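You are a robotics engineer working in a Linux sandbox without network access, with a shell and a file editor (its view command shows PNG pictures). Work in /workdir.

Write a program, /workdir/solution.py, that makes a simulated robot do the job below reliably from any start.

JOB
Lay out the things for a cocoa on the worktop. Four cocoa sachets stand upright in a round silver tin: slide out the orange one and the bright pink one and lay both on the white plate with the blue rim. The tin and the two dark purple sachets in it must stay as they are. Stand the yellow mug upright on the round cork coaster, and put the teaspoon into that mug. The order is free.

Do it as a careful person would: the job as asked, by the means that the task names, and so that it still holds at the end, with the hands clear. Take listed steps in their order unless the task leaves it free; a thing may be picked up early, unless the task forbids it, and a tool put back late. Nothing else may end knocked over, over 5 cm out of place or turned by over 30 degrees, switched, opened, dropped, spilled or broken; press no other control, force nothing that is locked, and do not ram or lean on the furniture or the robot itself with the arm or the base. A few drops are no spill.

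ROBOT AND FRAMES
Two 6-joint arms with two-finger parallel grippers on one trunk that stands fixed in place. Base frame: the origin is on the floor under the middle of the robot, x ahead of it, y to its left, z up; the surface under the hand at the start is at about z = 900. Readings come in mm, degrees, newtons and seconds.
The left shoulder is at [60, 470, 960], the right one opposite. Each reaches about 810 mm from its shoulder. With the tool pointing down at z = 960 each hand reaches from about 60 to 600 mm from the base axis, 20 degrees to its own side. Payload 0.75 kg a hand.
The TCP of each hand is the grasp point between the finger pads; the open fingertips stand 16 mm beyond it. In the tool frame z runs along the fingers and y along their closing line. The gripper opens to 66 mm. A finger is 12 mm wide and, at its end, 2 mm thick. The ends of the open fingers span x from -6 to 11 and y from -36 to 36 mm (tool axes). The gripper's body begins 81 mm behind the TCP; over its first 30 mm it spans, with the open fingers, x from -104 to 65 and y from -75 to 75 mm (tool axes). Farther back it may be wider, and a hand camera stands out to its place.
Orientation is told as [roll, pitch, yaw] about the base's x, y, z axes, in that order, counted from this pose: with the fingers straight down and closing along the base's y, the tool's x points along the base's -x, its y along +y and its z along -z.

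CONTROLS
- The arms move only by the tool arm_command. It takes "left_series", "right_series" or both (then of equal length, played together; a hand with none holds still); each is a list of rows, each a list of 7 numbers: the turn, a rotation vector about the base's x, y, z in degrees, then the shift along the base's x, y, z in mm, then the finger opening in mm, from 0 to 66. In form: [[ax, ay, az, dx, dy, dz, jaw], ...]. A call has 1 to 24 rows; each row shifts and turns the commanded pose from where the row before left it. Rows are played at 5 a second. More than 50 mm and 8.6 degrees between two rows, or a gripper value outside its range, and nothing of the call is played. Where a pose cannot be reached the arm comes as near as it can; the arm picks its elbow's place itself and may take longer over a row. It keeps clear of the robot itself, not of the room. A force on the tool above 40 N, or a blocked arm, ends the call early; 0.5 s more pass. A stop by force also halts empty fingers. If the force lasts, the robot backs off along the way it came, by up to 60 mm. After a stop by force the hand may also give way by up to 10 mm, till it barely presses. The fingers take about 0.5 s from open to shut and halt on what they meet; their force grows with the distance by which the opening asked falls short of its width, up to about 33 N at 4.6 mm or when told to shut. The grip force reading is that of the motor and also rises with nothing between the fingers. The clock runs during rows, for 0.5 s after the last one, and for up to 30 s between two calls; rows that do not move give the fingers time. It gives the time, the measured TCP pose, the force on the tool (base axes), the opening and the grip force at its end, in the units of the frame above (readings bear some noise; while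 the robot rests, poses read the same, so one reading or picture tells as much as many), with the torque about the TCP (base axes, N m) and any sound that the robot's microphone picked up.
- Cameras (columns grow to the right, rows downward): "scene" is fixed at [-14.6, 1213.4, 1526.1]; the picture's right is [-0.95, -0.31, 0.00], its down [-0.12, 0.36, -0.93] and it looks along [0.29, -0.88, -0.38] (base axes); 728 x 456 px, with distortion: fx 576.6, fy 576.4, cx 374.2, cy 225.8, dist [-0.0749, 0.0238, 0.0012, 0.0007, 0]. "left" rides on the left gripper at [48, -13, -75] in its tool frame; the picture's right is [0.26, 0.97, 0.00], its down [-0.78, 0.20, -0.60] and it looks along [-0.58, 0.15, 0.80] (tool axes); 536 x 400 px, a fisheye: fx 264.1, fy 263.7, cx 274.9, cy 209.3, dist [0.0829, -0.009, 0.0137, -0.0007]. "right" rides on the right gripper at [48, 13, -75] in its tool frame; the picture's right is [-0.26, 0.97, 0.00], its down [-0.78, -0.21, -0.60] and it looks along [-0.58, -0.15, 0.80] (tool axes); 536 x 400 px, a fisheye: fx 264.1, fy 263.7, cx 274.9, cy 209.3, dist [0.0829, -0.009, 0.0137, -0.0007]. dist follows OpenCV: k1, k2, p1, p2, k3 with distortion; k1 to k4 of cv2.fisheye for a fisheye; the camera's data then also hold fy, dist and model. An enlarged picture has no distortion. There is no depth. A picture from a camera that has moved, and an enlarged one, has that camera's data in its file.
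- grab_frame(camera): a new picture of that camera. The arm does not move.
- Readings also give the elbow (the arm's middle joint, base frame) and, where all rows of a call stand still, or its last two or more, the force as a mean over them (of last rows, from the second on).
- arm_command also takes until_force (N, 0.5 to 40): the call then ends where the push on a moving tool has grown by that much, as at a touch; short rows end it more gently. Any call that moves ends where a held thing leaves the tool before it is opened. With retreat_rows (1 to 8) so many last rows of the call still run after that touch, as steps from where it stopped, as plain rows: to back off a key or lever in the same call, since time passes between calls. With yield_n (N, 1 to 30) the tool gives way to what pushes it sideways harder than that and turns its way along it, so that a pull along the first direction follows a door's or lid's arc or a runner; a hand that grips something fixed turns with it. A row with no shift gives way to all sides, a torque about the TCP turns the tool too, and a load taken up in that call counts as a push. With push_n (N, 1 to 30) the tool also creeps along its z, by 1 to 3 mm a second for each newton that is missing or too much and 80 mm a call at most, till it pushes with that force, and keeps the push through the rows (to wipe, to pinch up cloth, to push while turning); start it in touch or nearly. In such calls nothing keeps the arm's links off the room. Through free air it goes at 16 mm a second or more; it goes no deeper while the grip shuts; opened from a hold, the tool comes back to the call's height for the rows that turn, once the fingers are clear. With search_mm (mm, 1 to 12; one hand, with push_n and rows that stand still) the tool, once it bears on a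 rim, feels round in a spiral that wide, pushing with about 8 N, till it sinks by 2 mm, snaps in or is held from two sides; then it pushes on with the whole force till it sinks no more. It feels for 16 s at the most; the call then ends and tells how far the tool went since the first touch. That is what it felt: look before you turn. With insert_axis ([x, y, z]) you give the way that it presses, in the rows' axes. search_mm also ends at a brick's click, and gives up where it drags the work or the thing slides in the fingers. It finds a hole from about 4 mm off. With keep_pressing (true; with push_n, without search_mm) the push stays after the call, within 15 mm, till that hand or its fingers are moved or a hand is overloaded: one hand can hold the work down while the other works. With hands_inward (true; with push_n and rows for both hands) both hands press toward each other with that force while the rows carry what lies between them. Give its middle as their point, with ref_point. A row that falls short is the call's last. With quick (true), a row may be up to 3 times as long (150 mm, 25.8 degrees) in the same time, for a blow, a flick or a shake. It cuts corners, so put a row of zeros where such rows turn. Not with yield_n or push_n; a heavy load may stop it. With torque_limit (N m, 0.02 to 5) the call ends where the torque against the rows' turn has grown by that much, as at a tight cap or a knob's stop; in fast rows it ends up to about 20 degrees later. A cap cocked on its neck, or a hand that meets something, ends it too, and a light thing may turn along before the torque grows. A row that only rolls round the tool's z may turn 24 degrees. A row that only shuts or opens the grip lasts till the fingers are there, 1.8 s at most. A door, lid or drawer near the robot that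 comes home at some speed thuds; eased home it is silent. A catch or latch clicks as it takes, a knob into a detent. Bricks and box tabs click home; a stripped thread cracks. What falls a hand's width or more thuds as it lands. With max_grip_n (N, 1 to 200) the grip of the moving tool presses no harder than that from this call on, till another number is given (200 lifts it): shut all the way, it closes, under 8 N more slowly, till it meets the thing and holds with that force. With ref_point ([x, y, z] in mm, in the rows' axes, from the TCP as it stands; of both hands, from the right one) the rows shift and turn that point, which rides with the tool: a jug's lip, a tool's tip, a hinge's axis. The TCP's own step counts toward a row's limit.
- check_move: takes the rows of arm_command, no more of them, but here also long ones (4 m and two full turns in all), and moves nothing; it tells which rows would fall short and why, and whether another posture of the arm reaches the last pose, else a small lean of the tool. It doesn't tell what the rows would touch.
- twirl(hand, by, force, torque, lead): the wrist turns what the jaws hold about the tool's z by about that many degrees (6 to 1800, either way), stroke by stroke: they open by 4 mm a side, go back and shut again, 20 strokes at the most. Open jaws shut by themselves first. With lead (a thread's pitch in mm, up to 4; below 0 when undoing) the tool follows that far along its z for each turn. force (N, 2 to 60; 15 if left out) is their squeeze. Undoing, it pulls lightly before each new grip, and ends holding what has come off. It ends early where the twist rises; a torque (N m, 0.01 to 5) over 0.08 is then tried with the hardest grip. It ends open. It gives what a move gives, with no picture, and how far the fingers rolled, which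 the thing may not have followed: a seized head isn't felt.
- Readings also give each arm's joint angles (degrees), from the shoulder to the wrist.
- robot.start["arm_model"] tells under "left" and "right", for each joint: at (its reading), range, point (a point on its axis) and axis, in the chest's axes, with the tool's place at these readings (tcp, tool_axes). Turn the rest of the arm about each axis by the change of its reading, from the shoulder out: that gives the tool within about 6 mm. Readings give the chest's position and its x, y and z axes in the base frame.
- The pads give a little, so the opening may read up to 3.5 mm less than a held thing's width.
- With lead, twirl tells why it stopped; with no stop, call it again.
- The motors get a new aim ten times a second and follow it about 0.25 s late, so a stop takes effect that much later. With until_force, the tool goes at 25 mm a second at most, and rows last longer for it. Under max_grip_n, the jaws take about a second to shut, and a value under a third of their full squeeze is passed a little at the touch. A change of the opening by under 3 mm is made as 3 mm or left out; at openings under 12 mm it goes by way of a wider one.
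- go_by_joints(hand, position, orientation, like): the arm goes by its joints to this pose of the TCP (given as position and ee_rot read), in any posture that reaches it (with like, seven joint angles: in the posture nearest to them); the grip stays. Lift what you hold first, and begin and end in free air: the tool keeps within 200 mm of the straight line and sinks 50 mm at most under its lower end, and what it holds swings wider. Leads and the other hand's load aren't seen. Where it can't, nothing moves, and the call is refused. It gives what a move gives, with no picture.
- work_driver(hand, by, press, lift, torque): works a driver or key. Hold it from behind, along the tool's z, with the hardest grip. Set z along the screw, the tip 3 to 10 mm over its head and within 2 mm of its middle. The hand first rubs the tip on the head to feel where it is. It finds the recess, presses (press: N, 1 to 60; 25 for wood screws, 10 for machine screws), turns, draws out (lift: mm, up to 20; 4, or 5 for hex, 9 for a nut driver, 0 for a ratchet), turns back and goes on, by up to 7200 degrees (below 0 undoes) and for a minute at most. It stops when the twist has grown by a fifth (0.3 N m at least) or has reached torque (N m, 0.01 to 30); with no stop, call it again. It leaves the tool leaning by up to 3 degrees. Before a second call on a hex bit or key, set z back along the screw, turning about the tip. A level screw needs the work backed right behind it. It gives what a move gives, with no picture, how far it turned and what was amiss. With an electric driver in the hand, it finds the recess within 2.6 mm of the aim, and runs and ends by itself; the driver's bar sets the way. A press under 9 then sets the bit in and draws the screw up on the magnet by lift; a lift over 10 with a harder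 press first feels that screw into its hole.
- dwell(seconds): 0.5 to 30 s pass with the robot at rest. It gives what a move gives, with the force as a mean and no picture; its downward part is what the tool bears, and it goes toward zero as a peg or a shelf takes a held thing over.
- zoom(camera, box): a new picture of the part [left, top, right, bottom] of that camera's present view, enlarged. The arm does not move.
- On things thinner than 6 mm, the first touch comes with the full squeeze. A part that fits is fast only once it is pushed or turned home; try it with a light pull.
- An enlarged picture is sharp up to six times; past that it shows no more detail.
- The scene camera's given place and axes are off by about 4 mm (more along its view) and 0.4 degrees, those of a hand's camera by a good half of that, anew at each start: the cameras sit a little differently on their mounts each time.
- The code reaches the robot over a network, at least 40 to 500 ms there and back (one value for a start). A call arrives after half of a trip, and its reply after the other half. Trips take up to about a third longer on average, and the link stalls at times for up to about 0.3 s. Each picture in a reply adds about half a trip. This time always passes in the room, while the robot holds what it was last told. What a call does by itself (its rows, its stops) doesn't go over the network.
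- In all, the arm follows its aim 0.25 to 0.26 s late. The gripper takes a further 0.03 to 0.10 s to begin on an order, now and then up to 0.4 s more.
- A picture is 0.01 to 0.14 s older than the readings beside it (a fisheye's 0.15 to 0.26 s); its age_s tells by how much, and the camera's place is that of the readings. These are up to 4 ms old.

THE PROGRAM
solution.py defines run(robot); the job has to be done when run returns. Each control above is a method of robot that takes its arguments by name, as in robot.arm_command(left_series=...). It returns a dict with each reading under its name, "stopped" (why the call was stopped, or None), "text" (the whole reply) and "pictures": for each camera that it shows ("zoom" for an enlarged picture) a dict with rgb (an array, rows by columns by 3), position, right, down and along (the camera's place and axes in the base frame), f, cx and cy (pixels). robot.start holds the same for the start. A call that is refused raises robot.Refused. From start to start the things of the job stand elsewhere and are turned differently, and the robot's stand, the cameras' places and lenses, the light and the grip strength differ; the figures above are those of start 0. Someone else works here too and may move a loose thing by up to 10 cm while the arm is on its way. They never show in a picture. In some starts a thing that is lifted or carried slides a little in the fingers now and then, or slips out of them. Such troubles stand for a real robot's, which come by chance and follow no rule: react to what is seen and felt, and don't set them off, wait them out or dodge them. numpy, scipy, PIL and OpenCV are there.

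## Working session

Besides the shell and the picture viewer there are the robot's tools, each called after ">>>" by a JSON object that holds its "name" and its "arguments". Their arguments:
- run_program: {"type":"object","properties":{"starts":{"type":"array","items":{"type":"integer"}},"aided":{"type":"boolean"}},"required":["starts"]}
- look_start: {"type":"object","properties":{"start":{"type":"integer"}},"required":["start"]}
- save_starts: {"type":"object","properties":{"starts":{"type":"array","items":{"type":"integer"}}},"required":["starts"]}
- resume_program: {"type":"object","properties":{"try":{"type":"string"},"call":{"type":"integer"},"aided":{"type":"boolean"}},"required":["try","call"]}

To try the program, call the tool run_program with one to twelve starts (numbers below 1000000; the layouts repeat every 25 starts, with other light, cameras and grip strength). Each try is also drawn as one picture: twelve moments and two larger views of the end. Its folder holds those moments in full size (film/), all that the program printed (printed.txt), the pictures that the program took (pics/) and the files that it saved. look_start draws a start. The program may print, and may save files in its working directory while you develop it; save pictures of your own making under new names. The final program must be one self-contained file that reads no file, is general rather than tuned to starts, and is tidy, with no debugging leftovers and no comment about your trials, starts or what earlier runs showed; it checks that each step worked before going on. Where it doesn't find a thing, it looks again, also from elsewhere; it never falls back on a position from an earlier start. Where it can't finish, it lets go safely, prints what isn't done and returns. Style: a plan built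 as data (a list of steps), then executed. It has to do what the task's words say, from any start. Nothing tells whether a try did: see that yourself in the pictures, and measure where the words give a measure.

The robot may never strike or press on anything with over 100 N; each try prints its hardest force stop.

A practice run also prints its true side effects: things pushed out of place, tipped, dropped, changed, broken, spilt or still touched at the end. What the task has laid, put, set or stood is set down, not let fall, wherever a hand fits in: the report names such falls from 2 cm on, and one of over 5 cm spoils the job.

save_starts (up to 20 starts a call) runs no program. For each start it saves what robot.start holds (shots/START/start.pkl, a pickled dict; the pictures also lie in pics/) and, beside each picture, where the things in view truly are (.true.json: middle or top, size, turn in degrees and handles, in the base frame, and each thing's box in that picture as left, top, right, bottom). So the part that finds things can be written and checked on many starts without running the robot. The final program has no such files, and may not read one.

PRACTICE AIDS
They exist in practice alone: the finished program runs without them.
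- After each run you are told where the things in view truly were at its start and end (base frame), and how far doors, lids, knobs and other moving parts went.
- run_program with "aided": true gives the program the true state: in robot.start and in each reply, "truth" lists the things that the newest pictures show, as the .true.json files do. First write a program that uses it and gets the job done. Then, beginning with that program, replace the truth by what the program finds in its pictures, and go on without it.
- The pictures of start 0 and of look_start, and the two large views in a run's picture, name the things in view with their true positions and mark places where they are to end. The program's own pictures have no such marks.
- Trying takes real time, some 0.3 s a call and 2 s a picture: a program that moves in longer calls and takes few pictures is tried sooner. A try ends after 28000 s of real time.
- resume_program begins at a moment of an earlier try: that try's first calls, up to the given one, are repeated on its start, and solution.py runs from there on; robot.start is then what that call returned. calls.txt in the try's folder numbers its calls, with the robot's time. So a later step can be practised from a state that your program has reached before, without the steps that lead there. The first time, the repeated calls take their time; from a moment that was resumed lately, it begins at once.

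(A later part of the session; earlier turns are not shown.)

>>> {"name": "run_program", "arguments": {"starts": [0,1,3,5,7,8,9,12], "aided": true}}

```text
start 0: the program ran to its end; ended at 223 s after 112 calls; force stops 0; side effects: none; picture: runs/009_start0/film.png
truly, at the start (base frame, mm): cocoa sachet middle [399.0, -9.0, 971.0], turned -67.0 degrees; side plate middle [365.0, 324.0, 910.0], turned 157.0 degrees; cocoa sachet middle [411.0, 21.0, 974.0], turned -157.0 degrees; mug middle [381.0, -262.0, 944.0], turned -66.0 degrees; cork coaster middle [403.0, -107.0, 902.0], turned 85.0 degrees; teaspoon middle [282.0, 90.0, 904.0], turned 98.0 degrees; cocoa sachet middle [429.0, -21.0, 974.0], turned 23.0 degrees; cocoa sachet middle [441.0, 9.0, 971.0], turned 113.0 degrees; sachet tin middle [420.0, 0.0, 957.0], turned 0.0 degrees; air fryer timer middle [561.0, 188.0, 1188.0], turned to 0.0 degrees (shut 0.0, open 210.0); toaster cancel button middle [540.0, -130.0, 938.0], slid to -0.0 (shut 0.0, open 2.0); air fryer basket middle [572.0, 200.0, 990.0], slid to 0.0 (shut 0.0, open 200.0); toaster browning dial middle [536.0, -190.0, 938.0], turned to 100.0 degrees (shut 0.0, open 250.0); air fryer heat dial middle [627.0, 245.0, 1198.0], turned to 0.0 degrees (shut 0.0, open 240.0); toaster lever middle [646.0, -160.0, 1026.0], slid to -0.0 (shut 0.0, open 76.0); air fryer middle [672.0, 200.0, 1044.0], turned -90.0 degrees
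truly, at the end (base frame, mm): cocoa sachet middle [385.0, 314.0, 922.0], turned -22.0 degrees; side plate middle [365.0, 324.0, 910.0], turned 157.0 degrees; cocoa sachet middle [349.0, 325.0, 917.0], turned 162.0 degrees; mug middle [417.0, -120.0, 949.0], turned -46.0 degrees; cork coaster middle [403.0, -107.0, 902.0], turned 85.0 degrees; teaspoon middle [412.0, -106.0, 965.0], turned 175.0 degrees; second spray bottle trigger middle [489.0, -556.0, 1125.0], turned to -0.0 degrees (shut 0.0, open 20.0); mini oven heat dial middle [551.0, 452.0, 1095.0], turned to 0.0 degrees (shut 0.0, open 240.0); lid middle [548.0, -465.0, 1101.0], turned -160.0 degrees; mouthwash bottle middle [548.0, -465.0, 1006.0], turned -160.0 degrees; mini oven timer middle [551.0, 452.0, 975.0], turned to 0.0 degrees (shut 0.0, open 210.0); spray bottle middle [525.0, -565.0, 1035.0], turned -15.0 degrees; air fryer timer middle [561.0, 188.0, 1188.0], turned to 0.0 degrees (shut 0.0, open 210.0); air fryer heat dial middle [627.0, 245.0, 1198.0], turned to 0.0 degrees (shut 0.0, open 240.0); mini oven door middle [562.0, 656.0, 1062.0], turned to 0.0 degrees (shut 0.0, open 86.0); air fryer basket middle [572.0, 200.0, 990.0], slid to 0.0 (shut 0.0, open 200.0)
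truly, parts that move: air fryer timer turns from 0 (shut) to 210 (open) degrees: 0 at the start, 0 to 0 on the way, 0 at the end; toaster cancel button slides from 0 (shut) to 2 (open) mm: -0 at the start, -0 to -0 on the way, -0 at the end; air fryer basket slides from 0 (shut) to 200 (open) mm: 0 at the start, 0 to 0 on the way, 0 at the end; toaster browning dial turns from 0 (shut) to 250 (open) degrees: 100 at the start, 100 to 100 on the way, 100 at the end; air fryer heat dial turns from 0 (shut) to 240 (open) degrees: 0 at the start, 0 to 0 on the way, 0 at the end; toaster lever slides from 0 (shut) to 76 (open) mm: -0 at the start, -0 to -0 on the way, -0 at the end; mini oven heat dial turns from 0 (shut) to 240 (open) degrees: 0 at the start, 0 to 0 on the way, 0 at the end; mini oven timer turns from 0 (shut) to 210 (open) degrees: 0 at the start, 0 to 0 on the way, 0 at the end
All done.
real 617 s, cpu 33 s, robot 223 s, 113 calls

start 1: the program ran to its end; ended at 251 s after 127 calls; force stops 0; side effects: none; picture: runs/009_start1/film.png
truly, at the start (base frame, mm): cocoa sachet middle [399.0, 41.0, 971.0], turned -67.0 degrees; side plate middle [371.0, 346.0, 910.0], turned -23.0 degrees; cocoa sachet middle [411.0, 71.0, 974.0], turned -157.0 degrees; mug middle [385.0, -251.0, 944.0], turned -109.0 degrees; cork coaster middle [450.0, -77.0, 902.0], turned 45.0 degrees; teaspoon middle [316.0, 65.0, 904.0], turned 66.0 degrees; mini oven heat dial middle [551.0, 502.0, 1095.0], turned to 0.0 degrees (shut 0.0, open 240.0); cocoa sachet middle [429.0, 29.0, 974.0], turned 23.0 degrees; mini oven timer middle [551.0, 502.0, 975.0], turned to 0.0 degrees (shut 0.0, open 210.0); sachet tin middle [420.0, 50.0, 957.0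], turned 0.0 degrees; cocoa sachet middle [441.0, 59.0, 971.0], turned 113.0 degrees; air fryer timer middle [561.0, 238.0, 1188.0], turned to 0.0 degrees (shut 0.0, open 210.0); toaster browning dial middle [537.0, -140.0, 938.0], turned to 100.0 degrees (shut 0.0, open 250.0); mini oven door middle [561.0, 706.0, 1062.0], turned to 0.0 degrees (shut 0.0, open 86.0); toaster cancel button middle [540.0, -80.0, 938.0], slid to -0.0 (shut 0.0, open 2.0); air fryer heat dial middle [627.0, 295.0, 1198.0], turned to 0.0 degrees (shut 0.0, open 240.0)
truly, at the end (base frame, mm): cocoa sachet middle [395.0, 335.0, 923.0], turned -23.0 degrees; side plate middle [371.0, 346.0, 910.0], turned -23.0 degrees; cocoa sachet middle [353.0, 350.0, 917.0], turned 164.0 degrees; mug middle [454.0, -87.0, 949.0], turned -88.0 degrees; cork coaster middle [450.0, -76.0, 902.0], turned 45.0 degrees; teaspoon middle [461.0, -68.0, 965.0], turned -151.0 degrees; second spray bottle trigger middle [490.0, -506.0, 1125.0], turned to -0.0 degrees (shut 0.0, open 20.0); lid middle [548.0, -415.0, 1101.0], turned -160.0 degrees; mini oven heat dial middle [551.0, 502.0, 1095.0], turned to 0.0 degrees (shut 0.0, open 240.0); spray bottle middle [525.0, -515.0, 1035.0], turned -15.0 degrees; mouthwash bottle middle [548.0, -415.0, 1006.0], turned -160.0 degrees; air fryer timer middle [561.0, 238.0, 1188.0], turned to 0.0 degrees (shut 0.0, open 210.0); mini oven timer middle [551.0, 502.0, 975.0], turned to 0.0 degrees (shut 0.0, open 210.0); air fryer heat dial middle [627.0, 295.0, 1198.0], turned to 0.0 degrees (shut 0.0, open 240.0); air fryer basket middle [572.0, 250.0, 990.0], slid to 0.0 (shut 0.0, open 200.0); mini oven door middle [561.0, 706.0, 1062.0], turned to 0.0 degrees (shut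 0.0, open 86.0)
truly, parts that move: mini oven heat dial turns from 0 (shut) to 240 (open) degrees: 0 at the start, 0 to 0 on the way, 0 at the end; mini oven timer turns from 0 (shut) to 210 (open) degrees: 0 at the start, 0 to 0 on the way, 0 at the end; air fryer timer turns from 0 (shut) to 210 (open) degrees: 0 at the start, 0 to 0 on the way, 0 at the end; toaster browning dial turns from 0 (shut) to 250 (open) degrees: 100 at the start, 100 to 100 on the way, 100 at the end; mini oven door turns from 0 (shut) to 86 (open) degrees: 0 at the start, 0 to 0 on the way, 0 at the end; toaster cancel button slides from 0 (shut) to 2 (open) mm: -0 at the start, -0 to -0 on the way, -0 at the end; air fryer heat dial turns from 0 (shut) to 240 (open) degrees: 0 at the start, 0 to 0 on the way, 0 at the end; air fryer basket slides from 0 (shut) to 200 (open) mm: 0 at the start, 0 to 0 on the way, 0 at the end
Trouble: the mug seems to have been moved.
All done.
real 741 s, cpu 37 s, robot 250 s, 128 calls

start 3: the program ran to its end; ended at 277 s after 119 calls; force stops 0; side effects: none; picture: runs/009_start3/film.png
truly, at the start (base frame, mm): cocoa sachet middle [399.0, 41.0, 971.0], turned -67.0 degrees; side plate middle [381.0, 347.0, 910.0], turned -75.0 degrees; cocoa sachet middle [411.0, 71.0, 974.0], turned -157.0 degrees; mug middle [401.0, -256.0, 944.0], turned 34.0 degrees; cork coaster middle [312.0, -74.0, 902.0], turned 17.0 degrees; teaspoon middle [286.0, 97.0, 904.0], turned -85.0 degrees; cocoa sachet middle [429.0, 29.0, 974.0], turned 23.0 degrees; cocoa sachet middle [441.0, 59.0, 971.0], turned 113.0 degrees; sachet tin middle [420.0, 50.0, 957.0], turned 0.0 degrees; air fryer timer middle [561.0, 238.0, 1188.0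], turned to 0.0 degrees (shut 0.0, open 210.0); toaster cancel button middle [540.0, -80.0, 938.0], slid to -0.0 (shut 0.0, open 2.0); toaster browning dial middle [536.0, -140.0, 938.0], turned to 100.0 degrees (shut 0.0, open 250.0); air fryer basket middle [572.0, 250.0, 990.0], slid to 0.0 (shut 0.0, open 200.0); air fryer heat dial middle [627.0, 295.0, 1198.0], turned to 0.0 degrees (shut 0.0, open 240.0); toaster lever middle [646.0, -110.0, 1026.0], slid to -0.0 (shut 0.0, open 76.0); lid middle [548.0, -415.0, 1101.0], turned -160.0 degrees
truly, at the end (base frame, mm): cocoa sachet middle [400.0, 330.0, 923.0], turned -36.0 degrees; side plate middle [381.0, 347.0, 910.0], turned -75.0 degrees; cocoa sachet middle [365.0, 355.0, 917.0], turned 149.0 degrees; mug middle [326.0, -65.0, 949.0], turned 35.0 degrees; cork coaster middle [312.0, -74.0, 902.0], turned 17.0 degrees; teaspoon middle [318.0, -80.0, 965.0], turned 113.0 degrees; second spray bottle trigger middle [489.0, -506.0, 1125.0], turned to -0.0 degrees (shut 0.0, open 20.0); lid middle [548.0, -415.0, 1101.0], turned -160.0 degrees; mini oven heat dial middle [551.0, 502.0, 1095.0], turned to 0.0 degrees (shut 0.0, open 240.0); spray bottle middle [525.0, -515.0, 1035.0], turned -15.0 degrees; mouthwash bottle middle [548.0, -415.0, 1006.0], turned -160.0 degrees; air fryer timer middle [561.0, 238.0, 1188.0], turned to 0.0 degrees (shut 0.0, open 210.0); mini oven timer middle [551.0, 502.0, 975.0], turned to 0.0 degrees (shut 0.0, open 210.0); air fryer heat dial middle [627.0, 295.0, 1198.0], turned to 0.0 degrees (shut 0.0, open 240.0); air fryer basket middle [572.0, 250.0, 990.0], slid to 0.0 (shut 0.0, open 200.0); mini oven door middle [562.0, 706.0, 1062.0], turned to 0.0 degrees (shut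 0.0, open 86.0)
truly, parts that move: air fryer timer turns from 0 (shut) to 210 (open) degrees: 0 at the start, 0 to 0 on the way, 0 at the end; toaster cancel button slides from 0 (shut) to 2 (open) mm: -0 at the start, -0 to -0 on the way, -0 at the end; toaster browning dial turns from 0 (shut) to 250 (open) degrees: 100 at the start, 100 to 100 on the way, 100 at the end; air fryer basket slides from 0 (shut) to 200 (open) mm: 0 at the start, 0 to 0 on the way, 0 at the end; air fryer heat dial turns from 0 (shut) to 240 (open) degrees: 0 at the start, 0 to 0 on the way, 0 at the end; toaster lever slides from 0 (shut) to 76 (open) mm: -0 at the start, -0 to -0 on the way, -0 at the end; mini oven heat dial turns from 0 (shut) to 240 (open) degrees: 0 at the start, 0 to 0 on the way, 0 at the end; mini oven timer turns from 0 (shut) to 210 (open) degrees: 0 at the start, 0 to 0 on the way, 0 at the end
All done.
real 743 s, cpu 33 s, robot 277 s, 120 calls

start 5: the program ran to its end; ended at 280 s after 136 calls; force stops 0; side effects: none; picture: runs/009_start5/film.png
truly, at the start (base frame, mm): cocoa sachet middle [399.0, 41.0, 971.0], turned -67.0 degrees; side plate middle [354.0, 394.0, 910.0], turned 152.0 degrees; cocoa sachet middle [411.0, 71.0, 974.0], turned -157.0 degrees; mug middle [370.0, -256.0, 944.0], turned 83.0 degrees; cork coaster middle [432.0, -98.0, 902.0], turned 52.0 degrees; teaspoon middle [305.0, 74.0, 904.0], turned -87.0 degrees; cocoa sachet middle [429.0, 29.0, 974.0], turned 23.0 degrees; cocoa sachet middle [441.0, 59.0, 971.0], turned 113.0 degrees; sachet tin middle [420.0, 50.0, 957.0], turned 0.0 degrees; air fryer timer middle [561.0, 238.0, 1188.0], turned to 0.0 degrees (shut 0.0, open 210.0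); toaster browning dial middle [537.0, -140.0, 938.0], turned to 100.0 degrees (shut 0.0, open 250.0); toaster cancel button middle [540.0, -80.0, 938.0], slid to -0.0 (shut 0.0, open 2.0); air fryer basket middle [572.0, 250.0, 990.0], slid to 0.0 (shut 0.0, open 200.0); air fryer heat dial middle [627.0, 295.0, 1198.0], turned to 0.0 degrees (shut 0.0, open 240.0); lid middle [548.0, -415.0, 1101.0], turned -160.0 degrees; toaster lever middle [646.0, -110.0, 1026.0], slid to -0.0 (shut 0.0, open 76.0)
truly, at the end (base frame, mm): cocoa sachet middle [375.0, 386.0, 924.0], turned -16.0 degrees; side plate middle [354.0, 394.0, 910.0], turned 152.0 degrees; cocoa sachet middle [335.0, 397.0, 917.0], turned 164.0 degrees; mug middle [436.0, -79.0, 949.0], turned 83.0 degrees; cork coaster middle [432.0, -98.0, 902.0], turned 52.0 degrees; teaspoon middle [425.0, -95.0, 964.0], turned -5.0 degrees; second spray bottle trigger middle [490.0, -506.0, 1125.0], turned to -0.0 degrees (shut 0.0, open 20.0); lid middle [548.0, -415.0, 1101.0], turned -160.0 degrees; mini oven heat dial middle [551.0, 502.0, 1095.0], turned to 0.0 degrees (shut 0.0, open 240.0); spray bottle middle [525.0, -515.0, 1035.0], turned -15.0 degrees; mouthwash bottle middle [548.0, -415.0, 1006.0], turned -160.0 degrees; air fryer timer middle [561.0, 238.0, 1188.0], turned to 0.0 degrees (shut 0.0, open 210.0); mini oven timer middle [551.0, 502.0, 975.0], turned to 0.0 degrees (shut 0.0, open 210.0); air fryer basket middle [572.0, 250.0, 990.0], slid to 0.0 (shut 0.0, open 200.0); mini oven door middle [561.0, 706.0, 1062.0], turned to 0.0 degrees (shut 0.0, open 86.0); toaster browning dial middle [537.0, -140.0, 938.0], turned to 100.0 degrees (shut 0.0, open 250.0)
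truly, parts that move: air fryer timer turns from 0 (shut) to 210 (open) degrees: 0 at the start, 0 to 0 on the way, 0 at the end; toaster browning dial turns from 0 (shut) to 250 (open) degrees: 100 at the start, 100 to 100 on the way, 100 at the end; toaster cancel button slides from 0 (shut) to 2 (open) mm: -0 at the start, -0 to -0 on the way, -0 at the end; air fryer basket slides from 0 (shut) to 200 (open) mm: 0 at the start, 0 to 0 on the way, 0 at the end; air fryer heat dial turns from 0 (shut) to 240 (open) degrees: 0 at the start, 0 to 0 on the way, 0 at the end; toaster lever slides from 0 (shut) to 76 (open) mm: -0 at the start, -0 to -0 on the way, -0 at the end; mini oven heat dial turns from 0 (shut) to 240 (open) degrees: 0 at the start, 0 to 0 on the way, 0 at the end; mini oven timer turns from 0 (shut) to 210 (open) degrees: 0 at the start, 0 to 0 on the way, 0 at the end
  #92 t=186 arm_command: stopped in row 3 (left hand): the held thing left the tool; the commanded pose is now the measured one []
Trouble: the spoon is not in the hand.
All done.
real 777 s, cpu 42 s, robot 280 s, 137 calls

start 7: the program ran to its end; ended at 320 s after 131 calls; force stops 0; side effects: none; picture: runs/009_start7/film.png
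truly, at the start (base frame, mm): cocoa sachet middle [399.0, 41.0, 971.0], turned -67.0 degrees; side plate middle [348.0, 362.0, 910.0], turned 100.0 degrees; cocoa sachet middle [411.0, 71.0, 974.0], turned -157.0 degrees; mug middle [460.0, -223.0, 944.0], turned 124.0 degrees; cork coaster middle [337.0, -77.0, 902.0], turned 84.0 degrees; teaspoon middle [300.0, 99.0, 904.0], turned -93.0 degrees; second spray bottle trigger middle [490.0, -506.0, 1125.0], turned to -0.0 degrees (shut 0.0, open 20.0); lid middle [548.0, -415.0, 1101.0], turned -160.0 degrees; mini oven heat dial middle [551.0, 502.0, 1095.0], turned to 0.0 degrees (shut 0.0, open 240.0); spray bottle middle [525.0, -515.0, 1035.0], turned -15.0 degrees; mouthwash bottle middle [548.0, -415.0, 1006.0], turned -160.0 degrees; mini oven timer middle [551.0, 502.0, 975.0], turned to 0.0 degrees (shut 0.0, open 210.0); mini oven door middle [561.0, 706.0, 1062.0], turned to 0.0 degrees (shut 0.0, open 86.0); air fryer heat dial middle [627.0, 295.0, 1198.0], turned to 0.0 degrees (shut 0.0, open 240.0); air fryer basket middle [572.0, 250.0, 990.0], slid to 0.0 (shut 0.0, open 200.0); cutlery unit top drawer middle [491.0, 541.0, 771.0], slid to 0.0 (shut 0.0, open 376.0)
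truly, at the end (base frame, mm): cocoa sachet middle [368.0, 353.0, 923.0], turned -18.0 degrees; side plate middle [348.0, 362.0, 910.0], turned 100.0 degrees; cocoa sachet middle [329.0, 365.0, 917.0], turned 163.0 degrees; mug middle [329.0, -63.0, 949.0], turned 123.0 degrees; cork coaster middle [337.0, -77.0, 902.0], turned 84.0 degrees; teaspoon middle [347.0, -79.0, 965.0], turned 143.0 degrees; second spray bottle trigger middle [490.0, -506.0, 1125.0], turned to -0.0 degrees (shut 0.0, open 20.0); lid middle [548.0, -415.0, 1101.0], turned -160.0 degrees; mini oven heat dial middle [551.0, 502.0, 1095.0], turned to 0.0 degrees (shut 0.0, open 240.0); spray bottle middle [525.0, -515.0, 1035.0], turned -15.0 degrees; mouthwash bottle middle [548.0, -415.0, 1006.0], turned -160.0 degrees; air fryer timer middle [561.0, 238.0, 1188.0], turned to 0.0 degrees (shut 0.0, open 210.0); mini oven timer middle [551.0, 502.0, 975.0], turned to 0.0 degrees (shut 0.0, open 210.0); air fryer basket middle [572.0, 250.0, 990.0], slid to 0.0 (shut 0.0, open 200.0); mini oven door middle [561.0, 706.0, 1062.0], turned to 0.0 degrees (shut 0.0, open 86.0); toaster browning dial middle [537.0, -140.0, 938.0], turned to 100.0 degrees (shut 0.0, open 250.0)
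truly, parts that move: second spray bottle trigger turns from 0 (shut) to 20 (open) degrees: -0 at the start, -0 to -0 on the way, -0 at the end; mini oven heat dial turns from 0 (shut) to 240 (open) degrees: 0 at the start, 0 to 0 on the way, 0 at the end; mini oven timer turns from 0 (shut) to 210 (open) degrees: 0 at the start, 0 to 0 on the way, 0 at the end; mini oven door turns from 0 (shut) to 86 (open) degrees: 0 at the start, 0 to 0 on the way, 0 at the end; air fryer heat dial turns from 0 (shut) to 240 (open) degrees: 0 at the start, 0 to 0 on the way, 0 at the end; air fryer basket slides from 0 (shut) to 200 (open) mm: 0 at the start, 0 to 0 on the way, 0 at the end; cutlery unit top drawer slides from 0 (shut) to 376 (open) mm: 0 at the start, 0 to 0 on the way, 0 at the end; toaster browning dial turns from 0 (shut) to 250 (open) degrees: 100 at the start, 100 to 100 on the way, 100 at the end
Trouble: the spoon seems to have been moved.
All done.
real 886 s, cpu 39 s, robot 320 s, 132 calls

start 8: the program ran to its end; ended at 231 s after 118 calls; force stops 0; side effects: none; picture: runs/009_start8/film.png
truly, at the start (base frame, mm): cocoa sachet middle [399.0, 41.0, 971.0], turned -67.0 degrees; side plate middle [394.0, 353.0, 910.0], turned 170.0 degrees; cocoa sachet middle [411.0, 71.0, 974.0], turned -157.0 degrees; mug middle [416.0, -230.0, 944.0], turned 126.0 degrees; cork coaster middle [327.0, -84.0, 902.0], turned -162.0 degrees; teaspoon middle [356.0, 173.0, 904.0], turned 20.0 degrees; cocoa sachet middle [429.0, 29.0, 974.0], turned 23.0 degrees; cocoa sachet middle [441.0, 59.0, 971.0], turned 113.0 degrees; sachet tin middle [420.0, 50.0, 957.0], turned 0.0 degrees; air fryer timer middle [561.0, 238.0, 1188.0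], turned to 0.0 degrees (shut 0.0, open 210.0); toaster browning dial middle [537.0, -140.0, 938.0], turned to 100.0 degrees (shut 0.0, open 250.0); toaster cancel button middle [540.0, -80.0, 938.0], slid to -0.0 (shut 0.0, open 2.0); air fryer basket middle [572.0, 250.0, 990.0], slid to 0.0 (shut 0.0, open 200.0); air fryer heat dial middle [627.0, 295.0, 1198.0], turned to 0.0 degrees (shut 0.0, open 240.0); toaster lever middle [646.0, -110.0, 1026.0], slid to -0.0 (shut 0.0, open 76.0); lid middle [548.0, -415.0, 1101.0], turned -160.0 degrees
truly, at the end (base frame, mm): cocoa sachet middle [408.0, 338.0, 922.0], turned -38.0 degrees; side plate middle [394.0, 353.0, 910.0], turned 170.0 degrees; cocoa sachet middle [379.0, 362.0, 917.0], turned 149.0 degrees; mug middle [318.0, -69.0, 949.0], turned 130.0 degrees; cork coaster middle [327.0, -84.0, 902.0], turned -162.0 degrees; teaspoon middle [333.0, -87.0, 965.0], turned 130.0 degrees; second spray bottle trigger middle [490.0, -506.0, 1125.0], turned to -0.0 degrees (shut 0.0, open 20.0); lid middle [548.0, -415.0, 1101.0], turned -160.0 degrees; mini oven heat dial middle [551.0, 502.0, 1095.0], turned to 0.0 degrees (shut 0.0, open 240.0); spray bottle middle [525.0, -515.0, 1035.0], turned -15.0 degrees; mouthwash bottle middle [548.0, -415.0, 1006.0], turned -160.0 degrees; mini oven timer middle [551.0, 502.0, 975.0], turned to 0.0 degrees (shut 0.0, open 210.0); air fryer basket middle [572.0, 250.0, 990.0], slid to 0.0 (shut 0.0, open 200.0); mini oven door middle [561.0, 706.0, 1062.0], turned to 0.0 degrees (shut 0.0, open 86.0); cocoa sachet middle [440.0, 59.0, 971.0], turned 113.0 degrees; air fryer middle [672.0, 250.0, 1044.0], turned -90.0 degrees
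truly, parts that move: air fryer timer turns from 0 (shut) to 210 (open) degrees: 0 at the start, 0 to 0 on the way, 0 at the end; toaster browning dial turns from 0 (shut) to 250 (open) degrees: 100 at the start, 100 to 100 on the way, 100 at the end; toaster cancel button slides from 0 (shut) to 2 (open) mm: -0 at the start, -0 to -0 on the way, -0 at the end; air fryer basket slides from 0 (shut) to 200 (open) mm: 0 at the start, 0 to 0 on the way, 0 at the end; air fryer heat dial turns from 0 (shut) to 240 (open) degrees: 0 at the start, 0 to 0 on the way, 0 at the end; toaster lever slides from 0 (shut) to 76 (open) mm: -0 at the start, -0 to -0 on the way, -0 at the end; mini oven heat dial turns from 0 (shut) to 240 (open) degrees: 0 at the start, 0 to 0 on the way, 0 at the end; mini oven timer turns from 0 (shut) to 210 (open) degrees: 0 at the start, 0 to 0 on the way, 0 at the end
All done.
real 680 s, cpu 34 s, robot 231 s, 119 calls

start 9: the program ran to its end; ended at 316 s after 148 calls; force stops 0; side effects: none; picture: runs/009_start9/film.png
truly, at the start (base frame, mm): cocoa sachet middle [399.0, 41.0, 971.0], turned -67.0 degrees; side plate middle [346.0, 369.0, 910.0], turned 87.0 degrees; cocoa sachet middle [411.0, 71.0, 974.0], turned -157.0 degrees; mug middle [434.0, -255.0, 944.0], turned -48.0 degrees; cork coaster middle [362.0, -70.0, 902.0], turned -75.0 degrees; teaspoon middle [370.0, 176.0, 904.0], turned -116.0 degrees; second spray bottle trigger middle [490.0, -506.0, 1125.0], turned to -0.0 degrees (shut 0.0, open 20.0); lid middle [548.0, -415.0, 1101.0], turned -160.0 degrees; spray bottle middle [525.0, -515.0, 1035.0], turned -15.0 degrees; cocoa sachet middle [441.0, 59.0, 971.0], turned 113.0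 degrees; cocoa sachet middle [429.0, 29.0, 974.0], turned 23.0 degrees; sachet tin middle [420.0, 50.0, 957.0], turned 0.0 degrees; mouthwash bottle middle [548.0, -415.0, 1006.0], turned -160.0 degrees; air fryer timer middle [561.0, 238.0, 1188.0], turned to 0.0 degrees (shut 0.0, open 210.0); air fryer basket middle [572.0, 250.0, 990.0], slid to 0.0 (shut 0.0, open 200.0); air fryer heat dial middle [627.0, 295.0, 1198.0], turned to 0.0 degrees (shut 0.0, open 240.0)
truly, at the end (base frame, mm): cocoa sachet middle [375.0, 370.0, 924.0], turned 3.0 degrees; side plate middle [346.0, 369.0, 910.0], turned 87.0 degrees; cocoa sachet middle [331.0, 367.0, 916.0], turned 177.0 degrees; mug middle [378.0, -78.0, 949.0], turned -32.0 degrees; cork coaster middle [362.0, -70.0, 902.0], turned -75.0 degrees; teaspoon middle [369.0, -74.0, 965.0], turned 155.0 degrees; second spray bottle trigger middle [490.0, -506.0, 1125.0], turned to -0.0 degrees (shut 0.0, open 20.0); lid middle [548.0, -415.0, 1101.0], turned -160.0 degrees; mini oven heat dial middle [551.0, 502.0, 1095.0], turned to 0.0 degrees (shut 0.0, open 240.0); spray bottle middle [525.0, -515.0, 1035.0], turned -15.0 degrees; mouthwash bottle middle [548.0, -415.0, 1006.0], turned -160.0 degrees; air fryer timer middle [561.0, 238.0, 1188.0], turned to 0.0 degrees (shut 0.0, open 210.0); mini oven timer middle [551.0, 502.0, 975.0], turned to 0.0 degrees (shut 0.0, open 210.0); air fryer basket middle [572.0, 250.0, 990.0], slid to 0.0 (shut 0.0, open 200.0); mini oven door middle [561.0, 706.0, 1062.0], turned to 0.0 degrees (shut 0.0, open 86.0); cocoa sachet middle [440.0, 58.0, 971.0], turned 113.0 degrees
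truly, parts that move: second spray bottle trigger turns from 0 (shut) to 20 (open) degrees: -0 at the start, -0 to -0 on the way, -0 at the end; air fryer timer turns from 0 (shut) to 210 (open) degrees: 0 at the start, 0 to 0 on the way, 0 at the end; air fryer basket slides from 0 (shut) to 200 (open) mm: 0 at the start, 0 to 0 on the way, 0 at the end; air fryer heat dial turns from 0 (shut) to 240 (open) degrees: 0 at the start, 0 to 0 on the way, 0 at the end; mini oven heat dial turns from 0 (shut) to 240 (open) degrees: 0 at the start, 0 to 0 on the way, 0 at the end; mini oven timer turns from 0 (shut) to 210 (open) degrees: 0 at the start, 0 to 0 on the way, 0 at the end; mini oven door turns from 0 (shut) to 86 (open) degrees: 0 at the start, 0 to 0 on the way, 0 at the end; toaster browning dial turns from 0 (shut) to 250 (open) degrees: 100 at the start, 100 to 100 on the way, 100 at the end
All done.
real 955 s, cpu 42 s, robot 316 s, 149 calls

start 12: the program ran to its end; ended at 279 s after 133 calls; force stops 0; side effects: none; picture: runs/009_start12/film.png
truly, at the start (base frame, mm): cocoa sachet middle [399.0, 41.0, 971.0], turned -67.0 degrees; side plate middle [387.0, 389.0, 910.0], turned -101.0 degrees; cocoa sachet middle [411.0, 71.0, 974.0], turned -157.0 degrees; mug middle [321.0, -225.0, 944.0], turned 20.0 degrees; cork coaster middle [422.0, -85.0, 902.0], turned -44.0 degrees; teaspoon middle [366.0, 163.0, 904.0], turned -139.0 degrees; air fryer timer middle [561.0, 238.0, 1188.0], turned to 0.0 degrees (shut 0.0, open 210.0); cocoa sachet middle [441.0, 59.0, 971.0], turned 113.0 degrees; cocoa sachet middle [429.0, 29.0, 974.0], turned 23.0 degrees; sachet tin middle [420.0, 50.0, 957.0], turned 0.0 degrees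; air fryer basket middle [572.0, 250.0, 990.0], slid to 0.0 (shut 0.0, open 200.0); air fryer heat dial middle [627.0, 295.0, 1198.0], turned to 0.0 degrees (shut 0.0, open 240.0); toaster browning dial middle [536.0, -140.0, 938.0], turned to 100.0 degrees (shut 0.0, open 250.0); toaster cancel button middle [540.0, -80.0, 938.0], slid to -0.0 (shut 0.0, open 2.0); air fryer middle [672.0, 250.0, 1044.0], turned -90.0 degrees; toaster lever middle [646.0, -110.0, 1026.0], slid to -0.0 (shut 0.0, open 76.0)
truly, at the end (base frame, mm): cocoa sachet middle [401.0, 377.0, 921.0], turned -32.0 degrees; side plate middle [386.0, 389.0, 910.0], turned -102.0 degrees; cocoa sachet middle [371.0, 396.0, 917.0], turned 149.0 degrees; mug middle [437.0, -84.0, 949.0], turned 0.0 degrees; cork coaster middle [422.0, -85.0, 902.0], turned -44.0 degrees; teaspoon middle [428.0, -85.0, 965.0], turned 158.0 degrees; second spray bottle trigger middle [489.0, -506.0, 1125.0], turned to -0.0 degrees (shut 0.0, open 20.0); lid middle [548.0, -415.0, 1101.0], turned -160.0 degrees; spray bottle middle [525.0, -515.0, 1035.0], turned -15.0 degrees; mouthwash bottle middle [548.0, -415.0, 1006.0], turned -160.0 degrees; air fryer timer middle [561.0, 238.0, 1188.0], turned to 0.0 degrees (shut 0.0, open 210.0); mini oven timer middle [551.0, 502.0, 975.0], turned to 0.0 degrees (shut 0.0, open 210.0); air fryer heat dial middle [627.0, 295.0, 1198.0], turned to 0.0 degrees (shut 0.0, open 240.0); air fryer basket middle [572.0, 250.0, 990.0], slid to 0.0 (shut 0.0, open 200.0); mini oven door middle [562.0, 706.0, 1062.0], turned to 0.0 degrees (shut 0.0, open 86.0); toaster browning dial middle [536.0, -140.0, 938.0], turned to 100.0 degrees (shut 0.0, open 250.0)
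truly, parts that move: air fryer timer turns from 0 (shut) to 210 (open) degrees: 0 at the start, 0 to 0 on the way, 0 at the end; air fryer basket slides from 0 (shut) to 200 (open) mm: 0 at the start, 0 to 0 on the way, 0 at the end; air fryer heat dial turns from 0 (shut) to 240 (open) degrees: 0 at the start, 0 to 0 on the way, 0 at the end; toaster browning dial turns from 0 (shut) to 250 (open) degrees: 100 at the start, 100 to 100 on the way, 100 at the end; toaster cancel button slides from 0 (shut) to 2 (open) mm: -0 at the start, -0 to -0 on the way, -0 at the end; toaster lever slides from 0 (shut) to 76 (open) mm: -0 at the start, -0 to -0 on the way, -0 at the end; mini oven heat dial turns from 0 (shut) to 240 (open) degrees: 0 at the start, 0 to 0 on the way, 0 at the end; mini oven timer turns from 0 (shut) to 210 (open) degrees: 0 at the start, 0 to 0 on the way, 0 at the end
All done.
real 838 s, cpu 40 s, robot 279 s, 134 calls
```

```bash
cd /workdir && grep -B8 -A8 "Trouble" runs/009_start5/dev.txt | cut -c1-120; grep -B6 -A5 "Trouble" runs/009_start1/dev.txt | cut -c1-120;  grep -B4 -A5 "Trouble" runs/009_start7/dev.txt | cut -c1-120; grep SURVEY runs/009*/dev.txt | cut -c1-130; cat an.py
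```

```text
#85  grip l 26.0 -> 26.1 N 0.0
#86  glide l [298 128 941] h-87 t16 r0 err [0.9 0.1 0.6] o 26.1 
#88  glide l [298 124 922] h-87 t16 r0 err [-0.9  0.3 -0.1] o 26.1 
#89  glide l [298 124 913] h-87 t16 r0 err [-0.6  0.3  5.2] o 25.7 
#90  grip l 0 -> 12.9 N 32.9
#90 HOLD spoon w12.8 [296.8 142.9 901. ]
#91  glide l [298 124 952] h-87 t16 r0 err [-0.7  1.1 -2.6] o 12.9 
#92 travel TROUBLE the spoon is not in the hand
#92 Trouble: the spoon is not in the hand.
#93  grip l 26.0 -> 26.1 N 0.0
#94  glide l [ 297  138 1131] h-87 t16 r-1 err [ 0.1  0.8 -2.9] o 26.1 
#94 let_go
#94 free_hand
#98 travel r [ 408 -130 1102] h63 t29 r153 err [  5.3   0.7 -12.1] o 65.9 q3 76
#99 look {'mug': [431, -92, 992], 'coaster': [429, -94, 903]} 84.0
#100 travel r [ 387 -152 1109] h59 t40 r147 err [-0.8 -1.5  1.1] o 65.9 q3 95
#101 look {'mug': [431, -92, 992], 'coaster': [429, -94, 903]} 84.0
#64 travel r [ 385 -258 1116] h75 t18 r165 err [ 0.4 -0.9 -5.7] o 65.9 q3 85
#65 look {'mug': [391, -236, 987]} 252.0
#66 travel r [ 366 -263 1056] h115 t21 r-166 err [ 1.5 -0.7 -2.3] o 65.9 q3 93
#67 look {'mug': [390, -237, 987]} 252.0
#68  grip r 30 -> 30.0 N 0.1
#69  glide r [ 361 -252 1002] h115 t21 r-166 err [-1.5  0.9  0. ] o 30.0 
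#70 Trouble: the mug seems to have been moved.
#71  glide r [ 367 -267 1079] h116 t21 r-165 err [-0.1  1.  -2.1] o 30.0 
#71 let_go
#71 free_hand
#72 travel r [ 390 -260 1116] h90 t18 r165 err [ 1.5 -0.2 -1.8] o 65.9 q3 81
#73 look {'mug': [449, -296, 987], 'coaster': [452, -79, 903]} 252.0
#91 look {} 123.0
#92  grip l 26.0 -> 26.7 N 0.0
#93  glide l [300 142 941] h-94 t16 r-0 err [-2.3 -0.5  1.9] o 26.7 
#94  glide l [300 142 941] h-94 t16 r-0 err [-0.5  0.1 -0.2] o 26.7 
#95 Trouble: the spoon seems to have been moved.
#96  glide l [ 301  156 1019] h-94 t16 r-0 err [ 0.9  0.2 -1.1] o 26.7 
#96 let_go
#96 free_hand
#97 travel l [ 282   81 1035] h45 t18 r-165 err [ 0.7 -0.2 -2.1] o 65.7 q3 68
#98 look {} 123.0
runs/009_start0/dev.txt:#19 SURVEY fryer [455. 205. 900.] front 261.7046534557459 spoon [292.5  25.6 900. ]
runs/009_start1/dev.txt:#19 SURVEY fryer [460. 245. 900.] front 263.06993404334986 spoon [291.1   3.7 900. ]
runs/009_start12/dev.txt:#19 SURVEY fryer [460. 245. 900.] front 268.05313788096254 spoon [423.1 205.9 900. ]
runs/009_start3/dev.txt:#19 SURVEY fryer [455. 255. 900.] front 268.22734622715325 spoon [287.1 167.8 900. ]
runs/009_start5/dev.txt:#19 SURVEY fryer [450. 255. 900.] front 257.460051062503 spoon [296.9 143.6 900. ]
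runs/009_start7/dev.txt:#19 SURVEY fryer [450. 250. 900.] front 261.825750778167 spoon [304.9 166.6 900. ]
runs/009_start8/dev.txt:#19 SURVEY fryer [450. 250. 900.] front 262.81530226673965 spoon [292.4 149.8 900. ]
runs/009_start9/dev.txt:#19 SURVEY fryer [450. 250. 900.] front 261.9257345882744 spoon [397.9 240.7 900. ]
"an.py run: in-hand drift and outside moves, from the aided truth"
import sys,pickle,numpy as np,glob
from scipy.spatial.transform import Rotation as R
np.set_printoptions(precision=0,suppress=True,linewidth=200)
def key(t):
    if t['name']=='cocoa sachet': return 'sachet%d'%t['size'][2]
    return t['name']
def things(r,home):
    for t in r.get('truth') or []:
        if t['name'] in('cocoa sachet','mug','teaspoon','side plate','cork coaster','sachet tin'): yield t
for run in sys.argv[1:]:
  for d in sorted(glob.glob('/workdir/runs/'+run)):
    log=pickle.load(open(d+'/log.pkl','rb'));print(d.split('/')[-1]);last={};rel={};R0=None;seen=set()
    for i,(n,k,r) in enumerate(log):
        if 'left_position' in r: R0=r
        for t in things(r,None):
            c=np.array(t['centre']);nm=key(t)
            if nm.startswith('sachet1') and c[0]>424 and c[0]<446 and t['tilt']<2 and abs(c[2]-972)<4: continue
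            hold=[h for h in('left','right') if R0[h+'_opening']<26 and R0[h+'_gripper_force']>4 and np.linalg.norm(c-R0[h+'_position'])<85]
            if hold and 'left_position' in r:
                h=hold[0];M=R.from_euler('xyz',R0[h+'_ee_rot'],degrees=True).as_matrix()@np.diag([-1,1,-1]);l=(c-R0[h+'_position'])@M
                if nm in rel and np.linalg.norm(l-rel[nm])>3.5: print('  #%d %s in hand'%(i,nm),rel[nm],'->',l,'tilt',t['tilt'],'at',c,'open',R0[h+'_opening'])
                rel[nm]=l
            elif not hold:
                if nm in last and np.linalg.norm(c-last[nm])>3.5: print('  #%d %s free'%(i,nm),last[nm],'->',c,'tilt',t['tilt'],'yaw',t['yaw'],'(released)' if nm in rel else '')
                rel.pop(nm,0)
            last[nm]=c
```

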